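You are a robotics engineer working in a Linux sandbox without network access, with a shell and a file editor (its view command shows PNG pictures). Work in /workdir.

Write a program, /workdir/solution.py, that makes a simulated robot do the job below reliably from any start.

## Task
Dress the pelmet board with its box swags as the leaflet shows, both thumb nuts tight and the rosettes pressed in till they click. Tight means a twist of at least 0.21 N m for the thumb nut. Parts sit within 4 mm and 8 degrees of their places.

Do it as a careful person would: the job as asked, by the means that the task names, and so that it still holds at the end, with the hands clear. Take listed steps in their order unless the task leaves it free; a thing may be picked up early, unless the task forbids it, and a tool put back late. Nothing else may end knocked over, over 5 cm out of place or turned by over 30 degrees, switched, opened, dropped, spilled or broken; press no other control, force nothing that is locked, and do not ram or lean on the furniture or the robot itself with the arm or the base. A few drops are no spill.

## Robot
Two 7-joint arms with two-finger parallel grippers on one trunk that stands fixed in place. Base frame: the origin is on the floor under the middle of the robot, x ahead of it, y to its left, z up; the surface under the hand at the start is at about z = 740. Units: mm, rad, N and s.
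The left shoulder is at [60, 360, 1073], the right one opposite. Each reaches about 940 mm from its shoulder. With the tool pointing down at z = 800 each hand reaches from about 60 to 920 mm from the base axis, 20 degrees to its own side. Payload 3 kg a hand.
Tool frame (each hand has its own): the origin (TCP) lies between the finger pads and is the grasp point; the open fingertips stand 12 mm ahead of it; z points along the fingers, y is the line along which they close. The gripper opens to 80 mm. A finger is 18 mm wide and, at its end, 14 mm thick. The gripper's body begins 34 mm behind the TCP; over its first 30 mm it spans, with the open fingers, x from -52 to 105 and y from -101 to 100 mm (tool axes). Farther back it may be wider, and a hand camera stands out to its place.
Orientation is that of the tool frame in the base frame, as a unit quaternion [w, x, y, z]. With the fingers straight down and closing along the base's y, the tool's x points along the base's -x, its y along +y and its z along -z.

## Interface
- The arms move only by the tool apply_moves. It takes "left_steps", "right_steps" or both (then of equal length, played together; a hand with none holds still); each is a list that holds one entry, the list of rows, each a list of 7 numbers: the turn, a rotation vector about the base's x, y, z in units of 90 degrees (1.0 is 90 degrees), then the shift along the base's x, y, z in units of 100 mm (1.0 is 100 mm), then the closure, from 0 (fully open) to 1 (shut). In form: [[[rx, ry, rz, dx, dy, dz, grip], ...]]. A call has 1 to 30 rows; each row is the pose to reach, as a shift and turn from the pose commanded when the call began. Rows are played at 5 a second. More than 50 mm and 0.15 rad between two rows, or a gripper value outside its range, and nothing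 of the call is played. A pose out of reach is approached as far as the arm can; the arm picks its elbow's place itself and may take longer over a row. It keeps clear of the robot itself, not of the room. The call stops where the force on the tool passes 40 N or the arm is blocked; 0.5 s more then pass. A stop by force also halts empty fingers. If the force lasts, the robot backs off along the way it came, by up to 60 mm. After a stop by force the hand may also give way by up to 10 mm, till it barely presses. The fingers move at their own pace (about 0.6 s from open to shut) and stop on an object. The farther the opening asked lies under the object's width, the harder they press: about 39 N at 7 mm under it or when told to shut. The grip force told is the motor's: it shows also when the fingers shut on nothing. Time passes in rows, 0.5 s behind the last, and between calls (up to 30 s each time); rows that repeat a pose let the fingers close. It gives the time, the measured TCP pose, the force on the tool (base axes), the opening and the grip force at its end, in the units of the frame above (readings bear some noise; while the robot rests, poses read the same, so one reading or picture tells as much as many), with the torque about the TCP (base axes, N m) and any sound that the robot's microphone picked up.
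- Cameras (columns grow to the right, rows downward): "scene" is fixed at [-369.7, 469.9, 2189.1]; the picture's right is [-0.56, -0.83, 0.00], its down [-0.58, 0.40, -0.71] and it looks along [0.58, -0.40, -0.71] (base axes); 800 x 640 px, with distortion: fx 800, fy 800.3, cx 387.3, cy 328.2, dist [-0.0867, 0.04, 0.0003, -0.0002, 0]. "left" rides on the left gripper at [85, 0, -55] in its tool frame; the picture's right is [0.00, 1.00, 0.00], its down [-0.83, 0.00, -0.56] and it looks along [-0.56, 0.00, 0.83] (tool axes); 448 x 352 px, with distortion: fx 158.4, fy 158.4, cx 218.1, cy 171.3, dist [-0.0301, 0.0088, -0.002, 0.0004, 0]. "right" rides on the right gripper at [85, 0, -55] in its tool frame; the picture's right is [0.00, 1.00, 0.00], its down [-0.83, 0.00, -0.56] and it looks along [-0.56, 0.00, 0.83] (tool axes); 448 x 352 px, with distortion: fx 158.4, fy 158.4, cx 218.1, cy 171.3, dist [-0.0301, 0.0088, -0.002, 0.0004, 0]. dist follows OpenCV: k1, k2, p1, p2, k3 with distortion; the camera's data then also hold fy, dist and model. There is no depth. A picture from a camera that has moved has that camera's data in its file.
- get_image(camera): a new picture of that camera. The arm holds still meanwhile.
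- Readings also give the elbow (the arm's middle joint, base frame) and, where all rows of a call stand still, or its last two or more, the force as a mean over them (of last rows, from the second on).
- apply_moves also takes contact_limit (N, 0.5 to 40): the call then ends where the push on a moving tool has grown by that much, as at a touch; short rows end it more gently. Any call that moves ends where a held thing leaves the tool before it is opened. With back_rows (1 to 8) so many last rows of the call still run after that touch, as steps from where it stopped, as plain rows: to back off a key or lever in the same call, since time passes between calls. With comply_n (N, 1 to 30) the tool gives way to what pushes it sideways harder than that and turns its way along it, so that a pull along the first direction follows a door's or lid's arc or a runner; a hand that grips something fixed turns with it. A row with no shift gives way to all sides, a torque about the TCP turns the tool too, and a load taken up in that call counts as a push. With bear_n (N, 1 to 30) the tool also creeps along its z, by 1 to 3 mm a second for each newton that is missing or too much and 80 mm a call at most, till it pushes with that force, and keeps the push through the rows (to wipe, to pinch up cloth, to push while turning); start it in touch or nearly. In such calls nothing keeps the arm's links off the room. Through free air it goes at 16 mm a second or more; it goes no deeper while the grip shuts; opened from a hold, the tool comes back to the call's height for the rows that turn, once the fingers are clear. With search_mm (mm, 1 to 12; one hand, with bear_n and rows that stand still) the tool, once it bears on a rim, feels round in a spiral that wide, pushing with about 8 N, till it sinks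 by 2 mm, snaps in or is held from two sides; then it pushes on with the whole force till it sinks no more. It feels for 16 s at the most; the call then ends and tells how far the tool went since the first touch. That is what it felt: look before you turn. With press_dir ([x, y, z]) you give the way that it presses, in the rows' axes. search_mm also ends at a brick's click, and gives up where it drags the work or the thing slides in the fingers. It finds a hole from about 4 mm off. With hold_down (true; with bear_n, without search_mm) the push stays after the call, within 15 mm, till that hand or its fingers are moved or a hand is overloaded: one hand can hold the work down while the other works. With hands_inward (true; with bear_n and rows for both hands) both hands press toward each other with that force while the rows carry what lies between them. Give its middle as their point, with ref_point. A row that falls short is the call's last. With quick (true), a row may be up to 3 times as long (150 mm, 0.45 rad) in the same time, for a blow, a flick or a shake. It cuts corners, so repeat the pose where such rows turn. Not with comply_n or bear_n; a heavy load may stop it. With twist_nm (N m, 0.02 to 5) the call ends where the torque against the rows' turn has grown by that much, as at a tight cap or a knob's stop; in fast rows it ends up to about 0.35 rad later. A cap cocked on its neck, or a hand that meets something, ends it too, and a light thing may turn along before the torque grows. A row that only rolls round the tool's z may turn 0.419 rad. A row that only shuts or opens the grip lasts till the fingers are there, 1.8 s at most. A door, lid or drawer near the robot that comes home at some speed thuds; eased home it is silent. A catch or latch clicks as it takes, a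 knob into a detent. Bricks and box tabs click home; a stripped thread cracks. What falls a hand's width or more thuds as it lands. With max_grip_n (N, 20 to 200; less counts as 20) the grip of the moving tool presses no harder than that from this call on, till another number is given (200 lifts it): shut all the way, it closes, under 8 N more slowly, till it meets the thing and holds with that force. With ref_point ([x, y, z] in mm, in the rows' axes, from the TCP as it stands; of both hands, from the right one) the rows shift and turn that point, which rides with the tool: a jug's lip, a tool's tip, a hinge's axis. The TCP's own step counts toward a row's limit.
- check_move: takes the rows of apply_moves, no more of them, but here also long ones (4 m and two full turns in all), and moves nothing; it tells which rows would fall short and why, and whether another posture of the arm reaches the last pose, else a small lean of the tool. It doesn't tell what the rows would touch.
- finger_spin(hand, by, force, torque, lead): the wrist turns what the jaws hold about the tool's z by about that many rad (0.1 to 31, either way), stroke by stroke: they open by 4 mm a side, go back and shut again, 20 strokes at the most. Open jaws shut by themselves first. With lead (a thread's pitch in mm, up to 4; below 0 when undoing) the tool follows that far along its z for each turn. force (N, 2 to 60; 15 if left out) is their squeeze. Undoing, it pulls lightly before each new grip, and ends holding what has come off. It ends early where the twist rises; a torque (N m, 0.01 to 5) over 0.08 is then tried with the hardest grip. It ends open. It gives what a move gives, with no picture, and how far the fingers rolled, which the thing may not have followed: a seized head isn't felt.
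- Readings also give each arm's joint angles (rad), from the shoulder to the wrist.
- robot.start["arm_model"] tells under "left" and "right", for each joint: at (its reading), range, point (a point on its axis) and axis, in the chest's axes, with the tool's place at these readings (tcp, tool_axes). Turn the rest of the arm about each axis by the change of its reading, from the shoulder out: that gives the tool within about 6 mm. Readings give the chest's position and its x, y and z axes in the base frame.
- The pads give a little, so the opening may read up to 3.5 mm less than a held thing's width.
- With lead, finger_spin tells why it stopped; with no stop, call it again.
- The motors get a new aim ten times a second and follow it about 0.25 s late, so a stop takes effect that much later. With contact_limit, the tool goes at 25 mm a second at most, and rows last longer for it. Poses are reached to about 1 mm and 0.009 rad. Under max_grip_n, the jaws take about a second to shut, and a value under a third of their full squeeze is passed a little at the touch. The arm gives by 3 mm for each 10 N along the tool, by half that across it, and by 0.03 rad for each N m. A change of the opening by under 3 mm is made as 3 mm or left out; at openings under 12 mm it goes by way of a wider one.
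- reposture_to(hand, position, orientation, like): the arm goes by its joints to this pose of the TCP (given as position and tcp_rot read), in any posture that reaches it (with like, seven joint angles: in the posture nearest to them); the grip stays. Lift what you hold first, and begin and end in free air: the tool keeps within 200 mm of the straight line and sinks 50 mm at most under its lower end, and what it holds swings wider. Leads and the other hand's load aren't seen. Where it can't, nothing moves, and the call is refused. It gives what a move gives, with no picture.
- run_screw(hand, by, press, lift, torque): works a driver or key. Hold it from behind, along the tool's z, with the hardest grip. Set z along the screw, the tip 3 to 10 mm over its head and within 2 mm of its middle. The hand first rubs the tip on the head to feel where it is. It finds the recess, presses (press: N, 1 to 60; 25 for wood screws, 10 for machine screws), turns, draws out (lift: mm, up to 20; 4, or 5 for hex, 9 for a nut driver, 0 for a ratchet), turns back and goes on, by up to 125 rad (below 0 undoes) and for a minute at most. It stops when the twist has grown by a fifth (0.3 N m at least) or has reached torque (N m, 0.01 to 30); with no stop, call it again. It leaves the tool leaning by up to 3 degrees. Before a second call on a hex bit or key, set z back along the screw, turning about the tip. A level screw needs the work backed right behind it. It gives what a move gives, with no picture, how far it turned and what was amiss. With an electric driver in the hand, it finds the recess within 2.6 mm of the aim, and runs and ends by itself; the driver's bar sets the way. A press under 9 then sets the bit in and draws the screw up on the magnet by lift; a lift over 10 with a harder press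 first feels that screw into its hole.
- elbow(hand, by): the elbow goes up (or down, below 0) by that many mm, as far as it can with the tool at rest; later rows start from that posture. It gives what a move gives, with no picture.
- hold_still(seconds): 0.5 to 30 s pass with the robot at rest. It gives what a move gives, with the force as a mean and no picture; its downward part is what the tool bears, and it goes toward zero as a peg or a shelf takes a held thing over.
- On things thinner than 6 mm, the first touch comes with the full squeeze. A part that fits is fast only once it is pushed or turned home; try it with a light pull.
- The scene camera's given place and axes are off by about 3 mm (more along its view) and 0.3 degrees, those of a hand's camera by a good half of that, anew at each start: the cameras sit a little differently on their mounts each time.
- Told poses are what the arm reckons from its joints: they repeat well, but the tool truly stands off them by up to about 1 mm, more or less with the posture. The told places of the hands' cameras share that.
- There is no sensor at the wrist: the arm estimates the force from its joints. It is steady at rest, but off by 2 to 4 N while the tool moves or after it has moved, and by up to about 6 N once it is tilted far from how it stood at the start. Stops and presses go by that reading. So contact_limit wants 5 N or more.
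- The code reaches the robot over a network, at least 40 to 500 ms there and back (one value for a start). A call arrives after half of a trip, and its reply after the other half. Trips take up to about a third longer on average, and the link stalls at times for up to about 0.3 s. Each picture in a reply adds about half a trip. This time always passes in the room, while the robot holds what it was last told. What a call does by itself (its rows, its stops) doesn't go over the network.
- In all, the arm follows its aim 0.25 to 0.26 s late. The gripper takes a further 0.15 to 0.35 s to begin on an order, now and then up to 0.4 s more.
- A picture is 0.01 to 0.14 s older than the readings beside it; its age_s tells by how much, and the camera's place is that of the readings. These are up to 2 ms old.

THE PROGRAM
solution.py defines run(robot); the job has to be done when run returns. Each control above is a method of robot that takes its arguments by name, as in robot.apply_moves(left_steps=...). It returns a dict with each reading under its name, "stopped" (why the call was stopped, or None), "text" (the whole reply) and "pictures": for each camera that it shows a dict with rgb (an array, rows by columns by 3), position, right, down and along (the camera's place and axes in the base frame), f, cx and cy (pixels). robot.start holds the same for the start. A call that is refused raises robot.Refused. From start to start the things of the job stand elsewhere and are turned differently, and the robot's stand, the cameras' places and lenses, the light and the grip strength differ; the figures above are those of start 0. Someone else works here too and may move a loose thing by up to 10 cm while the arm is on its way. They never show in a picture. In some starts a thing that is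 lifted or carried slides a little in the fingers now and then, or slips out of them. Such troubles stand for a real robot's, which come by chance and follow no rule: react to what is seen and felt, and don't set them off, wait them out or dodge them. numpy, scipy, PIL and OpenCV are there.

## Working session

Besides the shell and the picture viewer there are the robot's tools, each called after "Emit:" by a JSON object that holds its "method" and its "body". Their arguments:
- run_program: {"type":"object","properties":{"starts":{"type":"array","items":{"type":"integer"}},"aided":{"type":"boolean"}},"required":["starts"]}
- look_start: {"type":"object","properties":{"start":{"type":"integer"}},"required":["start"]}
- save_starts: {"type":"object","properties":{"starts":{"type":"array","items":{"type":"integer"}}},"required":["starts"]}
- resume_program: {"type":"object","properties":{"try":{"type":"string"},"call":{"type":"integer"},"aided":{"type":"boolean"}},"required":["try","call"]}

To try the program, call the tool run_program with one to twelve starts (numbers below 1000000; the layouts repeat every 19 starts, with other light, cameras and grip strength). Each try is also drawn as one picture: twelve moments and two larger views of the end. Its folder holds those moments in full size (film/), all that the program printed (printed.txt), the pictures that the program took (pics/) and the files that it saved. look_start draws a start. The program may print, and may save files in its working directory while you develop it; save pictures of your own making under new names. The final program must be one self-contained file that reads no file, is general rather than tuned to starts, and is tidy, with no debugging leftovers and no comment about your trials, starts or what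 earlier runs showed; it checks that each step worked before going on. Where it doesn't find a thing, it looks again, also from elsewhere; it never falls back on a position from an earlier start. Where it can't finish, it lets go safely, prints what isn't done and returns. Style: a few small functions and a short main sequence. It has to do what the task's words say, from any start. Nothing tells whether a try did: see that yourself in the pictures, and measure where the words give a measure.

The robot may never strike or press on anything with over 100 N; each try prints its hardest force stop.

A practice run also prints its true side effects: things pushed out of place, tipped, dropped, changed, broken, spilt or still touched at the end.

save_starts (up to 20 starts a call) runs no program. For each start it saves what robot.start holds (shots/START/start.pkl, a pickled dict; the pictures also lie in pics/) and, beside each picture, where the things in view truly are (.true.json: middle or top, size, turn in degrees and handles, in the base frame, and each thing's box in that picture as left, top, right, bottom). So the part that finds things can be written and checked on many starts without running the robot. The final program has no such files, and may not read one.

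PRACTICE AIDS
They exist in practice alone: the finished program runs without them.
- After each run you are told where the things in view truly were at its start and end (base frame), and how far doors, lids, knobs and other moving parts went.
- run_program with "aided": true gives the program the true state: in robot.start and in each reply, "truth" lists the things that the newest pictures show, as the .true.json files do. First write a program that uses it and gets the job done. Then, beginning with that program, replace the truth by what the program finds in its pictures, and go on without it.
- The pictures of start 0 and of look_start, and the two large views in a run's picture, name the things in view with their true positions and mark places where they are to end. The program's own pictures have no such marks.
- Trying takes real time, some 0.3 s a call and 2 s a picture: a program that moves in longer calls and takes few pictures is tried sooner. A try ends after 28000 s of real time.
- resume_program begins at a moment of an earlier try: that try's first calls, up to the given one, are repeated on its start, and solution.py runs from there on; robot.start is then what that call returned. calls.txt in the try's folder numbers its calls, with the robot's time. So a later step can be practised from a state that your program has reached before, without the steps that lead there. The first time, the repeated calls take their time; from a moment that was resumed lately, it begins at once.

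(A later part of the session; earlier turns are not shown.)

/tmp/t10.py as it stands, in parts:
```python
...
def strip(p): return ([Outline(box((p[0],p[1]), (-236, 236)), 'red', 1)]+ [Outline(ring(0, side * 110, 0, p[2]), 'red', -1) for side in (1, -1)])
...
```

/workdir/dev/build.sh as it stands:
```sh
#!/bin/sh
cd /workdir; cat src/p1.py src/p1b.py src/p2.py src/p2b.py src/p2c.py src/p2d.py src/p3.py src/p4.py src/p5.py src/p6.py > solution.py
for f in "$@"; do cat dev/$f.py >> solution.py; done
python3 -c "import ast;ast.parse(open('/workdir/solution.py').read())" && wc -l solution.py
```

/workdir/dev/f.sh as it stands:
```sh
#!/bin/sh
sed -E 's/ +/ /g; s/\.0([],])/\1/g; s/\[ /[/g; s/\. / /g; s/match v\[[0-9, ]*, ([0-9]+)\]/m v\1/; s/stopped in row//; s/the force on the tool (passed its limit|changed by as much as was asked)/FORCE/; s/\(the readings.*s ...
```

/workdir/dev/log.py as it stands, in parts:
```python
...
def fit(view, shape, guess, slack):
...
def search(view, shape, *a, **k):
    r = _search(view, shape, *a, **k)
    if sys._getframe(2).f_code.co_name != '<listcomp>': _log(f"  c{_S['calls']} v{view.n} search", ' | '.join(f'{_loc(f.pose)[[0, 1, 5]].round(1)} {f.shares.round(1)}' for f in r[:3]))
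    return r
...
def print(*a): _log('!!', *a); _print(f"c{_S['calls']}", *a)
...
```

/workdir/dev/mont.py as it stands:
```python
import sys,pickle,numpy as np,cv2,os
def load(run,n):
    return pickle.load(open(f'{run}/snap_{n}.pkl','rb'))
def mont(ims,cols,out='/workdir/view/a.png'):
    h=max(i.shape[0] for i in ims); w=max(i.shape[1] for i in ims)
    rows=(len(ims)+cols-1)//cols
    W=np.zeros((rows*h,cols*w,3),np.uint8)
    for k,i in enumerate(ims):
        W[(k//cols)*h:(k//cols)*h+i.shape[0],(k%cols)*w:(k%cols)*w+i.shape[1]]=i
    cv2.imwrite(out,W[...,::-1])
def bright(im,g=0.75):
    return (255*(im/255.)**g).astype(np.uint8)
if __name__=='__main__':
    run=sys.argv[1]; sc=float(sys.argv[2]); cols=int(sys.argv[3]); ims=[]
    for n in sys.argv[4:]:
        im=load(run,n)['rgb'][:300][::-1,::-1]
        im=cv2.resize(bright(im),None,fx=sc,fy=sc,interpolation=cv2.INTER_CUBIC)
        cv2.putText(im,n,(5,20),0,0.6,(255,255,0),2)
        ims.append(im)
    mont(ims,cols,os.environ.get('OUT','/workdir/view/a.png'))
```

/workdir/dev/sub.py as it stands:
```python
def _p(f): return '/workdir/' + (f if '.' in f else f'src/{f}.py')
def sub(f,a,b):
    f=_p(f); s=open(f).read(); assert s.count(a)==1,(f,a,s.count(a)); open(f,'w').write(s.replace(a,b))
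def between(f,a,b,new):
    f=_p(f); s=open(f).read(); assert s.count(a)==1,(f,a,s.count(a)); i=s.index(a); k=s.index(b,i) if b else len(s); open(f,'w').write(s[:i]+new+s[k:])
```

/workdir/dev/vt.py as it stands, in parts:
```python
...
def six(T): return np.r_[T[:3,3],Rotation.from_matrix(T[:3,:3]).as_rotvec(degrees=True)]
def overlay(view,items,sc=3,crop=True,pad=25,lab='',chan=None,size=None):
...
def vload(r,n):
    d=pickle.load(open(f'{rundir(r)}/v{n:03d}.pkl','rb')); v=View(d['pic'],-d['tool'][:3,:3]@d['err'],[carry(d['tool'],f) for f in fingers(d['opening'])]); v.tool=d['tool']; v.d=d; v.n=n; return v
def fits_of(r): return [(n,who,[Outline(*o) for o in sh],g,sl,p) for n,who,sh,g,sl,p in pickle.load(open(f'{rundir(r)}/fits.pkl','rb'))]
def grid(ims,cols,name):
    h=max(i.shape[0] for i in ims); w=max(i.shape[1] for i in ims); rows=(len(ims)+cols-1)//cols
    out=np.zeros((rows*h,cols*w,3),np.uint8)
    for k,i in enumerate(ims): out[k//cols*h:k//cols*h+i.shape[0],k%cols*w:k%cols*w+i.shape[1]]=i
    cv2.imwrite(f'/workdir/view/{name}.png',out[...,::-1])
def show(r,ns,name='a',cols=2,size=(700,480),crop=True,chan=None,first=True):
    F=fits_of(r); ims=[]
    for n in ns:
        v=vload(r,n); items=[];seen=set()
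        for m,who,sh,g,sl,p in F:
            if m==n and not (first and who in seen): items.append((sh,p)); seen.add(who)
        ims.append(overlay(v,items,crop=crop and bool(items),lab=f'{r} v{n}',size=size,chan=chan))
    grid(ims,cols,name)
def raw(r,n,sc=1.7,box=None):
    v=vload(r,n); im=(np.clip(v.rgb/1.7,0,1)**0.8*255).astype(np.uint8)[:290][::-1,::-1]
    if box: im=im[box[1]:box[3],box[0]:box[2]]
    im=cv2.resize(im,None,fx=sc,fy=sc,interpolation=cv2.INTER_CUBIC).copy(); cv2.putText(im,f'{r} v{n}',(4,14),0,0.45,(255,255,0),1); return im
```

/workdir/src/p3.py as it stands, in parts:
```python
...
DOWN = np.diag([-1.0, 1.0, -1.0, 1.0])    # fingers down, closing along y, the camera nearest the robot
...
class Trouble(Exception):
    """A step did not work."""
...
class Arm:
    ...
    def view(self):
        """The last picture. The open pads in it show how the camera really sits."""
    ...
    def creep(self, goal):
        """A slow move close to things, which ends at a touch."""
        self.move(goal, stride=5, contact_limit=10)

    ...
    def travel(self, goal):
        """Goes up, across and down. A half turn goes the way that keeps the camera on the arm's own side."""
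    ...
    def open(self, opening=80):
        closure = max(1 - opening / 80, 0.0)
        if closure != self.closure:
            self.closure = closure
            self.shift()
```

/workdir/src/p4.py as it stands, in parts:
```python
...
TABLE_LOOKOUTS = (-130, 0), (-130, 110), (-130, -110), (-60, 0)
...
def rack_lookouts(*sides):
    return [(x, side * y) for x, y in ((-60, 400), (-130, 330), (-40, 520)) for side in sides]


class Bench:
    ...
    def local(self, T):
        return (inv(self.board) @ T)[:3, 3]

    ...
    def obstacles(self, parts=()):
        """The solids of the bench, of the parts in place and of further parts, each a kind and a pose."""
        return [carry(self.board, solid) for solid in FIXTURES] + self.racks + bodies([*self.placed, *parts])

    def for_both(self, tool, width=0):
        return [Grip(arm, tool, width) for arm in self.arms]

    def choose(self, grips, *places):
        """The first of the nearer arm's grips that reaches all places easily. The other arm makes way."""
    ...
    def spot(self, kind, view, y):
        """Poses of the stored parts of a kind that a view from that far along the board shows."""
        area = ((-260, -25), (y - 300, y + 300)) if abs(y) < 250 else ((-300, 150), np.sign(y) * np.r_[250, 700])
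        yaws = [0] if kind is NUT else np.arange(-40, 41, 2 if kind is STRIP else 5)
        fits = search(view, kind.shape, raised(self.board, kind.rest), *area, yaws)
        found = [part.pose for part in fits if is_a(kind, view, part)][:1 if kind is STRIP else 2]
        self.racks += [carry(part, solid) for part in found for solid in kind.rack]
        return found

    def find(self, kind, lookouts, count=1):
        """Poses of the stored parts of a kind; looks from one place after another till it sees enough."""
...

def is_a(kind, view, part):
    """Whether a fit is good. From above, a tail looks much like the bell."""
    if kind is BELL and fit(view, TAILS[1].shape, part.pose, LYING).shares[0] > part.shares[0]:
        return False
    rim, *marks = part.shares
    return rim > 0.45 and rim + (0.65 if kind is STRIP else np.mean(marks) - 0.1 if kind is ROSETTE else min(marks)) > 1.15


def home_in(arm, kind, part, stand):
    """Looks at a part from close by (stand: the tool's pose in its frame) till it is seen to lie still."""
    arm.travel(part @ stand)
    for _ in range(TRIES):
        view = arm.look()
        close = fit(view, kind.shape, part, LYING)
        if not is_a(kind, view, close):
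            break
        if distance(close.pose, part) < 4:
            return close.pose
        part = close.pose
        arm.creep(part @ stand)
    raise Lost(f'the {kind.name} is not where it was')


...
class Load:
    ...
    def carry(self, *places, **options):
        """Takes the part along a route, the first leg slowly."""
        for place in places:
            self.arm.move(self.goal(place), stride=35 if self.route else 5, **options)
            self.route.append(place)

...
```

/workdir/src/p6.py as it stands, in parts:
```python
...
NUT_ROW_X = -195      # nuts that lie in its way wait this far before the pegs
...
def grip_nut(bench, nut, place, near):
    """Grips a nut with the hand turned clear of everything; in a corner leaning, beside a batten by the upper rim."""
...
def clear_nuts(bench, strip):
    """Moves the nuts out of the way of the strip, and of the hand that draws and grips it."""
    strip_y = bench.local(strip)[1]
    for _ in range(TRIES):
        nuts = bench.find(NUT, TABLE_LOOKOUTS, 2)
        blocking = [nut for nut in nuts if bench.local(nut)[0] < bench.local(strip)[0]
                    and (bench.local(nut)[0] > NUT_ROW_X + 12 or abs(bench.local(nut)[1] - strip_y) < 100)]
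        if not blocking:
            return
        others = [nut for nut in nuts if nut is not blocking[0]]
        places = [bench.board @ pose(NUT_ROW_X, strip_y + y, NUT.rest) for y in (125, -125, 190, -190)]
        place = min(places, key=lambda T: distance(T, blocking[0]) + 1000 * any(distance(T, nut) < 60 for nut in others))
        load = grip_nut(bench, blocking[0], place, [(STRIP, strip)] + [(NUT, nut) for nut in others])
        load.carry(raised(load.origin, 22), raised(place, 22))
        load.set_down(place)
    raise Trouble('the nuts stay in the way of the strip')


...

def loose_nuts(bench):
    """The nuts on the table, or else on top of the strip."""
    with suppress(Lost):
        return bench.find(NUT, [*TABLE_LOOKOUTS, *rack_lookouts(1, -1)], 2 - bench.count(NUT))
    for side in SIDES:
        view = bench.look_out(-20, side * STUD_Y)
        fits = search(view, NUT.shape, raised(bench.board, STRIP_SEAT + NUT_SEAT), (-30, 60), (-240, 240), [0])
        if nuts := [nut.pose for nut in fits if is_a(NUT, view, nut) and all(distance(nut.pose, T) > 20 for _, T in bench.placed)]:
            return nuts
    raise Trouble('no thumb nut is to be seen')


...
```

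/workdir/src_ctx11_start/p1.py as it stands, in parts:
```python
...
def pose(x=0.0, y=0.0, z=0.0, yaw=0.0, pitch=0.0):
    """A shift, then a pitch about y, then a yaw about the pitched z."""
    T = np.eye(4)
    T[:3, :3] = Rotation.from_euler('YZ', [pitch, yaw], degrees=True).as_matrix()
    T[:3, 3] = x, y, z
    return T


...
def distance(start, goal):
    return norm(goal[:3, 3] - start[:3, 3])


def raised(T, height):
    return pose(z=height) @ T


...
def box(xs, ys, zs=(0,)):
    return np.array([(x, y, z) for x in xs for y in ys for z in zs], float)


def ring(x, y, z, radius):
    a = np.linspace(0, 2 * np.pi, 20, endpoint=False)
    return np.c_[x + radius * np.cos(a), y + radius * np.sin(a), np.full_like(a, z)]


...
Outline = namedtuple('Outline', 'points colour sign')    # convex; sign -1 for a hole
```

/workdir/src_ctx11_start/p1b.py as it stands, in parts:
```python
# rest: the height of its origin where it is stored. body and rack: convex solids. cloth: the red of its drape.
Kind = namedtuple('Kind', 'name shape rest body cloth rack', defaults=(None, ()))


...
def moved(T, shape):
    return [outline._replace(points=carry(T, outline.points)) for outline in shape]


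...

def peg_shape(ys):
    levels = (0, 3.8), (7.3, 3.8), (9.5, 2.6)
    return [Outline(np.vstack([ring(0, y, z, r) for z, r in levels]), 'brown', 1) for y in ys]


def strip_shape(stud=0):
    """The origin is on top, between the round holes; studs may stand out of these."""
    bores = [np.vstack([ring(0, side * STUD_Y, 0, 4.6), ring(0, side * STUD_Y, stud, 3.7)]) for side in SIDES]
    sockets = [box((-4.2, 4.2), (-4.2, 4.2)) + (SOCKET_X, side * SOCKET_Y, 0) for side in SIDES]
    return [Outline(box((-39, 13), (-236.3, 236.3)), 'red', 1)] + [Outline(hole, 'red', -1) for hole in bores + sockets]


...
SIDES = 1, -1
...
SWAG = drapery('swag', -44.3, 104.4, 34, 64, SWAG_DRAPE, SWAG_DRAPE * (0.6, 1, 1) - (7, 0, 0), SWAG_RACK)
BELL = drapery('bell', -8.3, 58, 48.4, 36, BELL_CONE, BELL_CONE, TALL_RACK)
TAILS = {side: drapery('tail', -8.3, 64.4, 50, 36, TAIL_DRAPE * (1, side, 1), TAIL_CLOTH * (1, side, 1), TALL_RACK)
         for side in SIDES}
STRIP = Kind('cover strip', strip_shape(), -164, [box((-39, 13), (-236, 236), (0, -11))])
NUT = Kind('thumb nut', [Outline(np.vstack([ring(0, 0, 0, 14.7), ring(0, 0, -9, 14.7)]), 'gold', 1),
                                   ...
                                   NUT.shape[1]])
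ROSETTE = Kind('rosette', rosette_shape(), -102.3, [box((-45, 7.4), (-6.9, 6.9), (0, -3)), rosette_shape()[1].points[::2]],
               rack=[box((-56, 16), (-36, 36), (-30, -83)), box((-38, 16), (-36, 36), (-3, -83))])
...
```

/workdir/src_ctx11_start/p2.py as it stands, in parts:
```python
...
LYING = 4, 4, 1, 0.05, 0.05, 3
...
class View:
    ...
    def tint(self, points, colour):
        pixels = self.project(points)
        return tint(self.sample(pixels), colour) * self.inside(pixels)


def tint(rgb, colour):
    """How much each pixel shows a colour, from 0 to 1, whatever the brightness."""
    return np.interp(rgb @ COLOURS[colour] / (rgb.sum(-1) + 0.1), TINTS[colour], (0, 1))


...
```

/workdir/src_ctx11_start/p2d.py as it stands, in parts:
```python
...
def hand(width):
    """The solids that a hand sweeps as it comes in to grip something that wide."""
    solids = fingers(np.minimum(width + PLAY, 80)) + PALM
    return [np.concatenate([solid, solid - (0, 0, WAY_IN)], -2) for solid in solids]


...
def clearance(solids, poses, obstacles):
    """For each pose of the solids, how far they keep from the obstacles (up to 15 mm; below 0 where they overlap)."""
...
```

View /workdir/view/a.png

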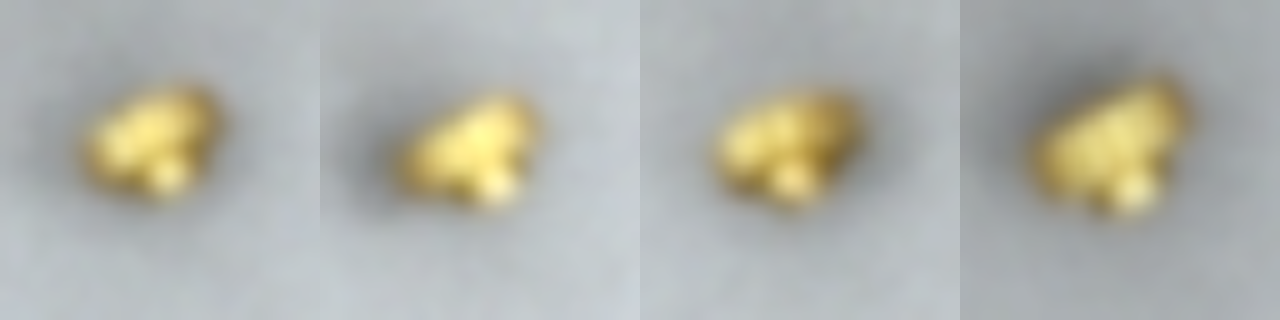

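```bash
cd /workdir && for r in 031_start15 039_start112 039_start119 053_start3; do echo "--$r"; grep -h "left the tool" -A7 runs/$r/log.txt 2>/dev/null | grep -v "open/" | dev/f.sh 140 | head -12; done; ls runs/031_start15 | head
```

```text
--031_start15
--039_start112
 c170 t311 r __enter__/apply_ [-3.79 -310.2 15.39 0.27 0.12 89.86] F [-2.3, -0.7, 0.6] o 38.2 row 5 (right hand): the held thing left the to
!! the tail is no longer as it was gripped; 3 more tries
 c179 v39 search [9.1 -309.5 0.3] [0.7 1 1 ] | [-138.4 -266 0.2] [0.6 0 0 ] | [-118 -271 0.2] [0.3 0.2 0 ]
 c182 v40 home_in at [10.41 -308.77 -7.9 -0 -0 0.2 ] moved [1.31 0.7 0.32 -0 -0 -0.05] [1 1 1.]
 TRUTH pleated tail [681 -353 877 -90 0.] tool [682.19 -353.04 967.24]
--
 c259 t454 r move/apply_ [-79.93 -112.67 109.83 0.01 0.34 0.19] F [-2.6, 0.5, 0.2] o 0.0 thud row 4 (right hand): the held thing left the to
!!  4 (right hand): the held thing left the tool; 3 more tries
 TRUTH thumb nut [621 -265 747 -60 0.] tool [607.86 -150.38 1035.28]
 c262 v53 search [-117.3 -115.5 0 ] [1 1.] | [-194.4 134.4 0 ] [0.9 1 ] | [-119 -137 -0.] [0.2 0.4]
 c265 v54 home_in at [-116.71 -114.7 -171.12 -0 0 0.02] moved [0.6 0.81 -0.12 -0 0 0 ] [1 1.]
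 c268 t470 r move/apply_ [-115.82 -114.62 -162.77 -0.22 -0.11 -44.74] F [-0.3, -0.7, 1.7] o 45.0 row 11 (right hand): touch 
--039_start119
 c178 t336 r __enter__/apply_ [-3.66 -308.96 15.52 0.13 -0 89.88] F [-1, -0.6, 0.1] o 39.4 row 5 (right hand): the held thing left the tool 
!! the tail is no longer as it was gripped; 3 more tries
 c187 v39 search [10 -309.7 0.4] [0.7 1 1 ] | [-119.1 -274.8 -0.6] [0.5 0 0 ] | [-139.1 -274.5 -0.4] [0.4 0 0 ]
 c190 v40 home_in at [10.84 -309.24 -7.99 0 0 0.3 ] moved [0.85 0.47 0.34 0 -0 -0.06] [1 1 1.]
 TRUTH pleated tail [681 -353 877 -90 0.] tool [680.34 -354.05 965.94]
--
 c257 t474 r __enter__/apply_ [-195.11 118.59 -149.75 0.35 0 -0.05] F [-0.6, 0.7, -2.2] o 18.9 row 5 (right hand): the held thing left the t
 TRUTH thumb nut [541 -31 747 -109 0.] tool [763.63 -261.19 999.81]
!! the thumb nut is no longer as it was gripped; 3 more tries
 c267 v54 search [-197.6 118.9 0 ] [0.9 1 ] | [-197.2 -131.1 -0 ] [0.7 1 ] | [-83.1 -136.8 0 ] [0 0.4]
 c270 v55 home_in at [-197.02 119.23 -170.83 -0 0 0.03] moved [0.57 0.38 0.04 0 0 0.02] [1 1.]
--
--053_start3
!! the held thing left the tool; 5 more tries
 TRUTH thumb nut [588 -209 747 -101 0.] tool [606.9 -150.35 1035.25]
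 c247 v47 search [-194.4 148.6 0 ] [1 1.] | [-149.3 -58.3 -0 ] [1 1.] | [-82.9 -135.9 0 ] [0 0.4]
 c250 v48 home_in at [-195.03 148.82 -170.99 0 0 -0.03] moved [-0.66 0.23 -0.12 0 0 -0.03] [1 1.]
 c255 t488 r move/apply_ [-150.93 59.74 -146.63 -0.25 -0.11 -0.13] F [0, 2.9, -1.4] o 0.0 row 4 (right hand): the held thing left the tool 
!!  4 (right hand): the held thing left the tool; 4 more tries
 TRUTH thumb nut [573 -60 747 -82 0.] tool [608.11 -151.32 1035.21]
 c260 v49 search [-149.2 -58.7 0 ] [1 1.] | [-165.4 89.7 -0 ] [1 1.] | [-81.3 153.5 0 ] [0.5 0 ]
 c263 v50 home_in at [-165.64 90.35 -171.08 0 0 0.01] moved [-0.29 0.69 -0.08 0 0 0.01] [1 1.]
--
!! the held thing left the tool; 5 more tries
 TRUTH thumb nut [634 -67 747 -84 0.] tool [606.93 -150.63 1034.74]
calls.txt
film
film.png
fits.pkl
pics
printed.txt
solution.py
v001.pkl
v002.pkl
v003.pkl
```

```bash
cd /workdir && python3 - <<'EOF'
import sys; sys.path.insert(0,'dev')
from sub import sub, between
sub('p1b', """# rest: the height of its origin where it is stored. body and rack: convex solids. cloth: the red of its drape.
Kind = namedtuple('Kind', 'name shape rest body cloth rack', defaults=(None, ()))
""", """# rest and yaws: the height of its origin and the turns that it may have where it is stored.
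# body and rack: convex solids. cloth: the red of its drape.
Kind = namedtuple('Kind', 'name shape rest body cloth rack yaws', defaults=(None, (), range(-40, 41, 5)))
""")
between('p1b', "STRIP = Kind(", "ROSETTE = Kind(", """STRIP = Kind('cover strip', strip_shape(), -164, [box((-39, 13), (-236, 236), (0, -11))], yaws=range(-40, 41, 2))
NUT_DISC, NUT_HOLE = round_brass((0, 14.7), (-9, 14.7)), Outline(ring(0, 0, 0, 3.8), 'lit gold', -1)
NUT = Kind('thumb nut', [NUT_DISC, NUT_HOLE], -171, [NUT_DISC.points[::2] * (1, 1, 4 / 3)], yaws=[0])
UPTURNED_NUT = NUT._replace(shape=[round_brass((0, 7.5), (-6.3, 14.7), (-15, 14.7)), NUT_HOLE])
STANDING_NUT = NUT._replace(shape=moved(pose(-4.5, pitch=-90), [NUT_DISC, round_brass((-7, 7), (-15, 7))]),
                            yaws=range(0, 360, 15))
""")
sub('p1b', """def peg_shape(ys):""", """def round_brass(*levels):
    return Outline(np.vstack([ring(0, 0, z, radius) for z, radius in levels]), 'gold', 1)


def peg_shape(ys):""")
sub('p4', """        yaws = [0] if kind is NUT else np.arange(-40, 41, 2 if kind is STRIP else 5)
        fits = search(view, kind.shape, raised(self.board, kind.rest), *area, yaws)
""", """        fits = search(view, kind.shape, raised(self.board, kind.rest), *area, kind.yaws)
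""")
EOF
cd dev && cat > t17.py <<'EOF'
from vt import *
ims=[]
for r,ns in (('057_start216',(51,52,53,54)),('057_start222',(51,54)),('057_start212',(6,))):
  for n in ns:
    v=vload(r,n); B=v.d['board']
    fs=search(v,STANDING_NUT.shape,raised(B,STANDING_NUT.rest),(-260,-25),(-300,300),STANDING_NUT.yaws)
    print(r,n,[(six(inv(B)@f.pose)[[0,1,2,5]].round(0).tolist(),f.shares.round(2).tolist()) for f in fs[:3]])
    if r.endswith('216'): ims.append(overlay(v,[(STANDING_NUT.shape,fs[0].pose)],pad=8,size=(320,320)))
grid(ims,4,'a')
EOF
python3 t17.py
```

```text
057_start216 51 [([-146.0, -38.0, -171.0, -164.0], [0.68, 0.55]), ([-193.0, 138.0, -171.0, -30.0], [0.45, 0.45]), ([-87.0, 146.0, -171.0, -90.0], [0.68, 0.23])]
057_start216 52 [([-145.0, -37.0, -171.0, -150.0], [0.55, 0.5]), ([-195.0, 138.0, -171.0, -60.0], [0.27, 0.68]), ([-86.0, 151.0, -171.0, -91.0], [0.45, 0.45])]
057_start216 53 [([-146.0, -38.0, -171.0, -165.0], [0.82, 0.59]), ([-194.0, 136.0, -171.0, -30.0], [0.45, 0.55]), ([-88.0, -147.0, -171.0, -90.0], [0.45, 0.45])]
057_start216 54 [([-145.0, -38.0, -171.0, -151.0], [0.64, 0.55]), ([-199.0, 137.0, -171.0, -150.0], [0.36, 0.64]), ([-25.0, -252.0, -171.0, -75.0], [0.18, 0.14])]
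057_start222 51 [([-194.0, 141.0, -171.0, -45.0], [0.5, 0.68]), ([-86.0, -146.0, -171.0, 90.0], [0.68, 0.14]), ([-115.0, 147.0, -171.0, -90.0], [0.55, 0.18])]
057_start222 54 [([-84.0, 145.0, -171.0, 90.0], [0.55, 0.73]), ([-200.0, 142.0, -171.0, -150.0], [0.27, 0.64]), ([-81.0, -146.0, -171.0, 105.0], [0.59, 0.23])]
057_start212 6 [([-166.0, 46.0, -171.0, -15.0], [0.36, 0.77]), ([-161.0, -13.0, -171.0, -90.0], [0.32, 0.77]), ([-101.0, -95.0, -171.0, 180.0], [0.36, 0.23])]
```

View /workdir/view/a.png

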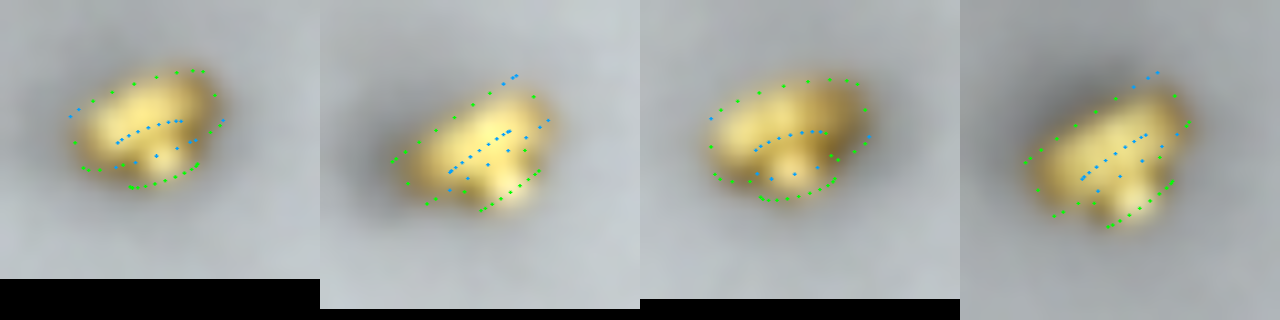

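```bash
cd /workdir/dev && cat > t18.py <<'EOF'
from vt import *
def brass(v,shape,T):
    p=shape[0].points; return v.tint(carry(T,[(p+p.mean(0)*0.5)/1.5]),'gilt').mean()
vals=[]
for d in sorted(glob.glob('/workdir/runs/05[2-7]_*')):
    r=d.split('/')[-1]
    try: F=fits_of(r)
    except Exception: continue
    for n,who,sh,g,sl,p in F:
        if len(sh)==2 and sh[1].colour=='lit gold' and who in('home_in','onstud','check_placed'):
            v=vload(r,n); f=fit(v,sh,p,LYING)
            if f.shares.sum()>1.4: vals.append((round(brass(v,sh,p),2),who,r,n))
vals.sort(); print(len(vals),vals[:8])
for r,n,x,y,yaw,k in (('057_start216',51,-146,-38,-164,STANDING_NUT),('057_start216',52,-146,-38,-164,STANDING_NUT),('057_start216',51,-87,146,-90,STANDING_NUT),('057_start222',54,-84,145,90,STANDING_NUT),('057_start222',72,-112,362,0,NUT),('057_start222',51,-196,145,0,NUT)):
    v=vload(r,n); print(r,n,x,y,brass(v,k.shape,v.d['board']@pose(x,y,-171,yaw=yaw)))
EOF
python3 t18.py
```

```text
338 [(np.float64(0.73), 'onstud', '053_start15', 51), (np.float64(0.9), 'check_placed', '052_start13', 50), (np.float64(0.9), 'onstud', '052_start13', 51), (np.float64(0.91), 'onstud', '052_start13', 51), (np.float64(0.92), 'check_placed', '057_start214', 48), (np.float64(0.92), 'home_in', '057_start213', 52), (np.float64(0.92), 'onstud', '055_start9', 63), (np.float64(0.92), 'onstud', '057_start214', 49)]
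057_start216 51 -146 -38 1.0
057_start216 52 -146 -38 0.9955050633452966
057_start216 51 -87 146 0.23721368633792297
057_start222 54 -84 145 0.18799420872139389
057_start222 72 -112 362 0.253405637869856
057_start222 51 -196 145 1.0
```

```bash
cd /workdir && python3 - <<'EOF'
import sys; sys.path.insert(0,'dev')
from sub import sub, between
between('p4', "def is_a(", "def home_in(", '''def is_a(kind, view, part):
    """Whether a fit is good. From above, a tail looks much like the bell, and wood much like brass."""
    outline, (rim, *marks) = kind.shape[0], part.shares
    if kind is BELL and fit(view, TAILS[1].shape, part.pose, LYING).shares[0] > rim:
        return False
    if outline.colour == 'gold' and view.tint(carry(part.pose, [0.7 * outline.points]), 'gilt').mean() < 0.5:
        return False
    if kind is STRIP or kind is STANDING_NUT:
        return rim > 0.5
    return rim > 0.45 and rim + (np.mean(marks) - 0.1 if kind is ROSETTE else min(marks)) > 1.15


''')
between('p6', "        others = [nut for nut in nuts if nut is not blocking[0]]", "        load.carry(raised(load.origin, 22)", '''        nut, y = blocking[0], bench.local(blocking[0])[1]
        near = [(STRIP, strip)] + [(NUT, other) for other in nuts if other is not nut]
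        if abs(y) > 150 and not bench.placed:
            near += [(SWAG, swag) for swag in bench.find(SWAG, rack_lookouts(np.sign(y)))]
        places = [bench.board @ pose(NUT_ROW_X, strip_y + 125 * side, NUT.rest) for side in SIDES]
        place = min(places, key=lambda T: distance(T, nut) + 1000 * any(distance(T, other) < 60 for _, other in near))
        load = grip_nut(bench, nut, place, near)
''')
sub('p6', '''def loose_nuts(bench):
    """The nuts on the table, or else on top of the strip."""
''', '''def topple_nut(bench):
    """Pushes a nut that stands on its rim over onto its hub."""
    nut, = bench.find(STANDING_NUT, TABLE_LOOKOUTS)
    start, end = stroke = np.array([bench.board @ pose(*bench.local(nut @ pose(x, 0, 17))) @ DOWN for x in (-28, 8)])
    if clearance(hand(0), stroke, bench.obstacles()).min() < 0:
        raise Trouble('the thumb nut stands out of reach')
    arm = bench.choose(bench.for_both(DOWN), nut).arm
    arm.travel(raised(start, 30))
    arm.open(0)
    arm.creep(start)
    arm.creep(end)


def loose_nuts(bench):
    """The nuts on the table, or else on top of the strip, or else one that had to be laid flat."""
''')
sub('p6', """    raise Trouble('no thumb nut is to be seen')
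""", """    topple_nut(bench)
    return bench.find(NUT, TABLE_LOOKOUTS)
""")
EOF
dev/build.sh log
```

```text
1527 solution.py
```

Emit:
{"method": "run_program", "body": {"starts": [216,221,224]}}

```text
start 216: the program ran to its end; ended at 634 s after 265 calls; force stops 0; side effects: none; picture: runs/058_start216/film.png
truly, at the start (base frame, mm): sample swag middle [587.0, 235.0, 815.0], turned -90.0 degrees; sample swag middle [587.0, -535.0, 815.0], turned -90.0 degrees; pleated tail middle [733.0, 160.0, 832.0], turned -90.0 degrees; pleated tail middle [733.0, -460.0, 832.0], turned -90.0 degrees; fabric bell middle [732.0, 260.0, 858.0], turned -90.0 degrees; cover strip middle [650.0, -135.0, 756.0], turned -86.0 degrees; thumb nut middle [554.0, -52.0, 747.0], turned -74.0 degrees; gold rosette middle [760.0, -554.0, 814.0], turned -90.0 degrees; thumb nut middle [550.0, -140.0, 747.0], turned -80.0 degrees; gold rosette middle [760.0, -626.0, 814.0], turned -90.0 degrees
truly, at the end (base frame, mm): sample swag middle [727.0, -36.0, 870.0], turned -90.0 degrees; sample swag middle [727.0, -265.0, 870.0], turned -90.0 degrees; pleated tail middle [702.0, 96.0, 748.0], turned -155.0 degrees; pleated tail middle [733.0, -460.0, 832.0], turned -90.0 degrees; fabric bell middle [723.0, -151.0, 877.0], turned -90.0 degrees; cover strip middle [600.0, -135.0, 756.0], turned -91.0 degrees; thumb nut middle [545.0, -9.0, 747.0], turned -66.0 degrees; gold rosette middle [760.0, -554.0, 814.0], turned -90.0 degrees; thumb nut middle [541.0, -260.0, 747.0], turned -80.0 degrees; gold rosette middle [760.0, -626.0, 814.0], turned -90.0 degrees
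c138 stopped in row 4 (left hand): the held thing left the tool; 5 more tries
c166 the tail lies out of reach; 4 more tries
c190 the tail lies out of reach; 3 more tries
c214 the tail lies out of reach; 2 more tries
c238 the tail lies out of reach; 1 more tries
c264 the tail lies out of reach; 0 more tries
c264 Gave up: the tail lies out of reach. Not done: the left tail, the right tail, the cover strip, the right thumb nut, tightening it, the left thumb nut, tightening it, the left rosette, pressing it in, the right rosette, pressing it in

start 221: the program ran to its end; ended at 1903 s after 669 calls; force stops 0; side effects: none; picture: runs/058_start221/film.png
truly, at the start (base frame, mm): sample swag middle [587.0, 235.0, 815.0], turned -90.0 degrees; sample swag middle [587.0, -535.0, 815.0], turned -90.0 degrees; pleated tail middle [733.0, 160.0, 832.0], turned -90.0 degrees; pleated tail middle [733.0, -460.0, 832.0], turned -90.0 degrees; fabric bell middle [732.0, 260.0, 858.0], turned -90.0 degrees; cover strip middle [676.0, -141.0, 756.0], turned -94.0 degrees; thumb nut middle [555.0, -13.0, 747.0], turned -107.0 degrees; gold rosette middle [760.0, -554.0, 814.0], turned -90.0 degrees; thumb nut middle [550.0, -263.0, 747.0], turned -116.0 degrees; gold rosette middle [760.0, -626.0, 814.0], turned -90.0 degrees
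truly, at the end (base frame, mm): sample swag middle [727.0, -36.0, 870.0], turned -90.0 degrees; sample swag middle [727.0, -264.0, 870.0], turned -90.0 degrees; pleated tail middle [724.0, 52.0, 852.0], turned -90.0 degrees; pleated tail middle [722.0, -352.0, 852.0], turned -90.0 degrees; fabric bell middle [721.0, -151.0, 878.0], turned -90.0 degrees; cover strip middle [751.0, -149.0, 943.0], turned -90.0 degrees; thumb nut middle [764.0, -260.0, 956.0], turned -124.0 degrees; gold rosette middle [713.0, 53.0, 943.0], turned -90.0 degrees; thumb nut middle [764.0, -40.0, 956.0], turned -123.0 degrees; gold rosette middle [616.0, -635.0, 771.0], turned 20.0 degrees
c222 stopped in row 6 (right hand): the held thing left the tool; 5 more tries
c317 stopped in row 14 (right hand): the held thing left the tool; 5 more tries
c436 the fingers missed the rosette; 5 more tries
c520 the rosette is no longer as it was gripped; 4 more tries
c564 the rosette lies out of reach; 3 more tries
c598 the rosette lies out of reach; 2 more tries
c632 the rosette lies out of reach; 1 more tries
c668 the rosette lies out of reach; 0 more tries
c668 Gave up: the rosette lies out of reach. Not done: the right rosette, pressing it in

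start 224: the program ran to its end; ended at 1123 s after 372 calls; force stops 0; side effects: none; picture: runs/058_start224/film.png
truly, at the start (base frame, mm): sample swag middle [581.0, -249.0, 815.0], turned -135.0 degrees; sample swag middle [37.0, -793.0, 815.0], turned -135.0 degrees; pleated tail middle [632.0, -405.0, 832.0], turned -135.0 degrees; pleated tail middle [193.0, -844.0, 832.0], turned -135.0 degrees; fabric bell middle [701.0, -334.0, 858.0], turned -135.0 degrees; cover strip middle [365.0, -569.0, 756.0], turned -137.0 degrees; thumb nut middle [324.0, -480.0, 747.0], turned -151.0 degrees; gold rosette middle [146.0, -930.0, 814.0], turned -135.0 degrees; thumb nut middle [244.0, -556.0, 747.0], turned -119.0 degrees; gold rosette middle [95.0, -980.0, 814.0], turned -135.0 degrees
truly, at the end (base frame, mm): sample swag middle [488.0, -539.0, 870.0], turned -135.0 degrees; sample swag middle [326.0, -701.0, 870.0], turned -135.0 degrees; pleated tail middle [548.0, -474.0, 852.0], turned -135.0 degrees; pleated tail middle [262.0, -761.0, 852.0], turned -135.0 degrees; fabric bell middle [404.0, -617.0, 878.0], turned -135.0 degrees; cover strip middle [425.0, -637.0, 943.0], turned -135.0 degrees; thumb nut middle [356.0, -724.0, 956.0], turned -168.0 degrees; gold rosette middle [256.0, -754.0, 943.0], turned -135.0 degrees; thumb nut middle [512.0, -569.0, 956.0], turned -128.0 degrees; gold rosette middle [542.0, -469.0, 943.0], turned -135.0 degrees
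```

```bash
cd /workdir; echo "--216"; grep -n "left the tool" -B5 -A0 runs/058_start216/log.txt | dev/f.sh 170; grep -E "match" runs/058_start216/log.txt | dev/f.sh 150 | head -4; echo "--221"; grep -n "row.*left the tool" -B2 runs/058_start221/log.txt | dev/f.sh 170; grep -n "c317" -A200 runs/058_start221/log.txt | grep -v " search " | dev/f.sh 170 | sed -n 1,75p
```

```text
--216
62- c125 t250 l open/apply_ [-9.42 1.22 59.55 38.65 0.47 -175.63] F [-1, -0.3, 0.2] o 80.0 
63- c129 v29 search [6.8 310.3 0.2] [0.8 1 1 ] | [-118.4 280.5 -0.4] [0.4 0 0 ] | [-13 325 41.5] [0.3 0 0 ]
64- c132 v30 home_in at [7.61 311.81 -8.09 0 -0 -0.01] moved [0.79 1.46 0.23 0 -0 -0.2 ] [1 1 1.]
65- c133 t268 l open/apply_ [-7.28 309.93 41.58 0.39 -0.25 -89.71] F [-0.7, -0.8, 2] o 67.9 
66- c135 t273 l open/apply_ [-6.19 312.04 -3.42 -0.38 0 -90.03] F [-1.2, -1, 1.3] o 49.3 
67: c138 t277 l move/apply_ [-78.14 301.28 22.78 0.27 0.27 -111.06] F [0.9, -0.2, 0] o 29.3 row 4 (left hand): the held thing left the tool 
68:!!  4 (left hand): the held thing left the tool; 5 more tries
 c157 m v37 q 0.71 centre [-34 244 -175.] up [-0.76 0.5 0.42] 9s
 c166 m v40 q 0.76 centre [-34 245 -177.] up [-0.77 0.5 0.4 ] 14s
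 c181 m v47 q 0.70 centre [-34 242 -174.] up [-0.76 0.49 0.42] 9s
 c190 m v50 q 0.76 centre [-34 246 -176.] up [-0.78 0.48 0.4 ] 13s
--221
97- c219 t419 r open/apply_ [-195.49 135.22 -123.09 -0.27 -0.23 0.01] F [0.1, 1, 0.7] o 46.5 
98- c221 t424 r open/apply_ [-195.79 134.58 -168.49 0.3 0 0.01] F [-1.1, 0.9, -1.2] o 27.3 
99: c222 t426 r move/apply_ [-195.49 135 -143.89 0.3 -0.11 0.01] F [-2.1, 0.1, -2.2] o 0.0 row 6 (right hand): the held thing left the tool 
100:!!  6 (right hand): the held thing left the tool; 5 more tries
--
145- c312 t974 r sink/apply_ [48.75 -475.8 -91.13 -0.16 -6.07 -0.1 ] F [-0.4, 0.6, -0.4] o 30.1 row 9 (right hand): touch 
146- c313 t975 r open/apply_ [48.85 -475.8 -91.13 -0.16 -6.07 -0.1 ] F [-0.4, 0.6, -0.3] o 8.0 
147: c317 t984 r move/apply_ [-91.18 90.89 77.65 0.19 -5.84 0.13] F [-0.9, 0.7, 0.4] o 0.0 thud row 14 (right hand): the held thing left the tool 
148:!!  14 (right hand): the held thing left the tool; 5 more tries
147: c317 t984 r move/apply_ [-91.18 90.89 77.65 0.19 -5.84 0.13] F [-0.9, 0.7, 0.4] o 0.0 thud row 14 (right hand): the held thing left the tool 
148-!!  14 (right hand): the held thing left the tool; 5 more tries
149- c318 t986 r open/apply_ [-91.48 91.19 77.75 0.3 -5.84 0.24] F [-0.8, 0.9, -0.3] o 21.0 
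150- c319 t988 r open/apply_ [-91.48 91.09 77.75 0.3 -5.84 0.24] F [-0.7, 1.3, -0.4] o 80.1 
152- c324 t997 l open/apply_ [-336.72 710.57 257.28 0.3 -0.11 0.36] F [-2.2, -0.2, 0.1] o 80.1 
158- c342 v65 home_in at [48.98 -403.72 -102.14 -0 0 0.01] moved [-0.08 -0.53 0.23 -0 0 -0.37] [0.82 0.77 1 ]
159- c343 t1042 r open/apply_ [49.53 -403.87 -43.38 -0.27 -5.96 0.36] F [0.2, 1.1, -0.2] o 30.4 
160- c345 t1047 r sink/apply_ [49.53 -403.9 -90.98 0.07 -6.07 0.24] F [0.7, 0.4, -0.7] o 30.4 row 9 (right hand): touch 
161- c346 t1049 r open/apply_ [49.53 -403.9 -91.08 0.19 -6.07 0.24] F [0.7, 0, -1] o 8.0 
162- TIGHT c347 carry/set_rosette -6 at [49 -403 -69.]
163- c352 v66 measure at moved [0.58 -0.07 0.01 -0.02 0.72 -0.13] [0.6 0.72 0.95]
164- c352 v66 see_strip at [27.31 1.03 23.29 0 0 0.17] moved [0.01 1.03 0.99 0 0 0.17] [0.88 0.38 0 0.6 0 ]
165- c357 t1070 r sink/apply_ [2.59 203.28 38.06 -0.04 -6.07 -0.21] F [-0.3, 0, 4.6] o 12.9 
166- c358 t1072 r open/apply_ [2.6 203.18 38.16 -0.16 -5.96 -0.1 ] F [0.1, 0.4, -0.2] o 21.0 
167- c360 v67 check_placed at [1.43 203.33 26.8 0 -0.13 0.17] moved [-0.49 0.18 -0.5 -0 -0.13 0.01] [0.74 0.64 0.95]
168-== press_rosette [1] call 360
169- c365 t1088 l open/apply_ [2.3 201.8 67.96 -0.04 0 -0.1 ] F [-2.2, -0.2, -0.2] o 0.0 
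170- c367 t1093 l sink/apply_ [2.8 201.78 40.56 -0.04 0 -0.1 ] F [-2.1, -0.5, -0.2] o 0.0 snap row 10 (left hand): touch 
171- c369 v68 check_placed at [1.68 202.23 26.4 -0 0.14 0 ] moved [-0.82 0.03 0.1 -0 0.14 0 ] [0.82 0.62 0.82]
172-== set_rosette [-1] call 369
173- c372 t1102 r open/apply_ [-336.57 -409.33 258.92 0.3 0 0.01] F [-1.1, 0.7, -0.6] o 80.1 
175- c376 t1110 l open/apply_ [-336.32 710.37 257.38 0.07 0.11 0.47] F [-0.7, -0.8, -0.4] o 80.1 
186- c399 m v78 q 0.76 centre [-151 62 -150.] up [1 -0.04 0.08] 9s
187- c407 m v81 q 0.78 centre [-152 62 -151.] up [1 -0.04 0.07] 12s
188- PLAN [('l', [6, 0, -2], [-1, 0, 0], 14), ('r', [-27, 0, 1], [0, 0, -1], 12)] down [-0.02 -0.08 -1 ] out [0 2 30.] 1s
189- c413 m v82 RE centre [-150 61 -151.] up [1 -0.05 0.07] moved [-1 -1 -1 -2 0 -0.]
190- c414 t1221 l open/apply_ [-155.67 63.06 -77.83 -3.14 -4.51 -139.27] F [-1.6, 0.3, 1.6] o 31.8 
191- c416 t1226 l open/apply_ [-154.87 59.23 -122.93 -3.77 -5.16 -141.67] F [-2.4, 0.4, 0.5] o 9.8 
192- c426 m v85 RE centre [-122 150 248.] up [0.7 -0.35 0.62] moved [2 0 1 -1 -4 0.]
193- c426 v85 hand_over at [-128.01 157.43 268.55 23.02 -53.5 90.54] moved [-1.23 -1.64 -0.13 -0.02 0.26 -1.1 ] [0.37 0.64 0.45]
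194- c427 t1257 r open/apply_ [-132.48 105.63 279.04 20.07 -50.67 91.85] F [-2.2, 1.6, 1.5] o 29.7 
195- c429 t1261 r open/apply_ [-124.49 140.01 250.41 23.39 -53.87 91.66] F [-4.3, 2.7, 1.3] o 2.1 
196- c430 t1263 r open/apply_ [-123.09 139.61 251.11 23.12 -54.15 91.54] F [-1.1, 1.7, 0.1] o 21.0 
197- c432 t1266 r open/apply_ [-133.58 105.53 278.04 23.12 -54.15 91.54] F [-0.9, 1.4, 1.1] o 79.8 
198- q c434 travel [-0.01 -0.4 -0.12 2.1 0.41 1.27 -1.17] [-202.91 -206.14 330.47]
199- q c435 travel [-0.34 -0.52 -0.14 2.14 -0.07 1.52 -0.46] [-336.97 -409.98 318.02]
200-!! the fingers missed the rosette; 5 more tries
201- c445 t1301 l move/apply_ [-99.07 508.7 -46.17 17.7 -28.71 62.76] F [-2, -2, -1.2] o 8.4 row 3 (left hand): touch 
202- c446 t1302 l open/apply_ [-98.97 509 -45.77 17.59 -29.1 62.8 ] F [-1.8, -0.8, -1.7] o 23.4 
203- TIGHT c446 rise/travel -25 at [-99 509 -46.]
205- c452 t1315 l open/apply_ [-336.32 709.97 257.18 -0.04 -0.23 0.36] F [-0.6, -1.1, -1] o 80.1 
216- c475 m v95 q 0.52 centre [-79 540 -149.] up [0.97 -0.03 0.22] 9s
217- c484 m v98 q 0.70 centre [-79 540 -153.] up [0.97 0 0.23] 13s
218- PLAN [('l', [6, 0, -2], [-1, 0, 0], 14), ('r', [-27, 0, 1], [0, 0, -1], 12)] down [-0.2 0.11 -0.97] out [4 -2 29.] 0s
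219- c492 m v99 RE centre [-78 540 -153.] up [0.97 -0 0.23] moved [-0 0 -0 -0 0 0.]
220- c493 t1431 l open/apply_ [-69.98 535.38 -81.09 17.32 -4.51 152.24] F [-1.2, 0.2, 1.4] o 32.2 
221- c495 t1436 l open/apply_ [-78.48 540.34 -123.69 17.62 -4.03 152.11] F [-1.8, -0.2, 1.3] o 8.8 
222- drift [-0.48 0.83 -0.79 -0.03 -0 -0.01]
223- c506 m v102 RE centre [-122 149 248.] up [0.73 -0.34 0.59] moved [1 0 3 -0 -6 -0.]
224- c506 v102 hand_over at [-130.37 156.32 268.97 26.47 -56.71 92.06] moved [-0.25 0.6 -0.17 0.2 -1.71 0.99] [0.75 0.68 0.86]
225- c507 t1470 r open/apply_ [-132.18 106.83 279.34 20.34 -50.82 91.89] F [-3.1, -0.2, 2.9] o 30.4 
226- c509 t1474 r open/apply_ [-122.69 138.91 250.11 26.11 -56.67 91.89] F [0.7, 0.1, 1.6] o 7.7 
227- c510 t1475 l open/apply_ [-130.5 162.93 269.89 -20.24 -50.72 -91.62] F [-2.1, -1.3, -0.1] o 23.1 
228- c511 t1477 l open/apply_ [-130.5 162.93 269.89 -20.24 -50.72 -91.62] F [-2.1, -1.4, 0] o 80.1 
229- q c513 travel [-0.02 -0.38 -0.07 2.08 0.37 1.25 -1.1 ] [-194.67 489.86 334.05]
230- q c514 travel [-0.23 -0.53 -0.22 2.13 -0.11 1.52 -0.42] [-336.22 710.72 317.88]
231- c520 v103 measure at moved [-0.17 -0.16 -0.27 0.01 0.82 -0.32] [0.03 0.47 1 ]
232- c520 v103 measure at moved [-0.12 -0.17 0.63 0.02 -1.96 -0.24] [0 0.47 1 ]
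233- c520 v103 measure at moved [-4.61 -0.15 -0.63 0.01 0.76 -0.28] [0.03 0.41 1 ]
234- c520 v103 measure at moved [-3.34 -0.19 -1.02 0.03 2.01 -0.15] [0.12 0.16 1 ]
235- c520 v103 measure at moved [0.65 -0.26 0.7 0.04 -1.1 -0.25] [0.32 0.31 0.4 ]
236- c520 v103 measure at moved [-1.96 -0.43 0.41 0.08 -2.14 -0.27] [0.16 0.38 0.14]
237- c520 v103 measure at moved [-1.09 -0.11 -0.75 0.04 2.29 -0.27] [0 0.5 0.95]
238- c520 v103 measure at moved [2.38 -0.14 0.37 0.04 -0.31 -0.17] [0.03 0.72 0.36]
239- c520 v103 measure at moved [1.72 -0.36 0.65 0.04 -2.67 -0.43] [0.13 0.59 0.82]
240- c520 v103 measure at moved [-1.37 -0.16 -0.42 0.04 0.83 -0.16] [0.03 0.24 0.73]
241- c520 v103 measure at moved [-1.46 0.26 -0.19 -0.06 -0.13 0.33] [0.07 0.53 0.18]
242-!! the rosette is no longer as it was gripped; 4 more tries
243- c527 t1518 r move/apply_ [-100.55 -509.9 -43.9 -18.28 -29.29 -63.28] F [-1.2, 0.3, 0.4] o 8.0 row 3 (right hand): touch 
244- c528 t1520 r open/apply_ [-100.15 -510 -44.1 -18.16 -29.18 -63.3 ] F [0.7, 0.7, -1] o 21.0 thud 
245- c529 t1522 r open/apply_ [-100.15 -510 -44.2 -18.16 -29.06 -63.31] F [0.6, 0.8, -1.3] o 80.1 
246- TIGHT c529 rise/travel -24 at [-100 -510 -44.]
258- c556 m v113 q 0.09 centre [-162 -451 -59.] up [-0.6 -0.76 0.23] 9s
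259- c564 m v116 q 0.38 centre [-115 -486 -154.] up [0.99 0.1 0.13] 13s
260-!! the rosette lies out of reach; 3 more tries
```

```bash
cd /workdir/dev && python3 -c "
from vt import *
show('058_start221',[85,102,103],name='a',cols=3,size=(500,480))
a=cv2.imread('/workdir/view/a.png')[...,::-1]
grid([a,np.hstack([raw('058_start216',n,1.65) for n in (38,39)])],1,'a')
"
```

```text
(no output)
```

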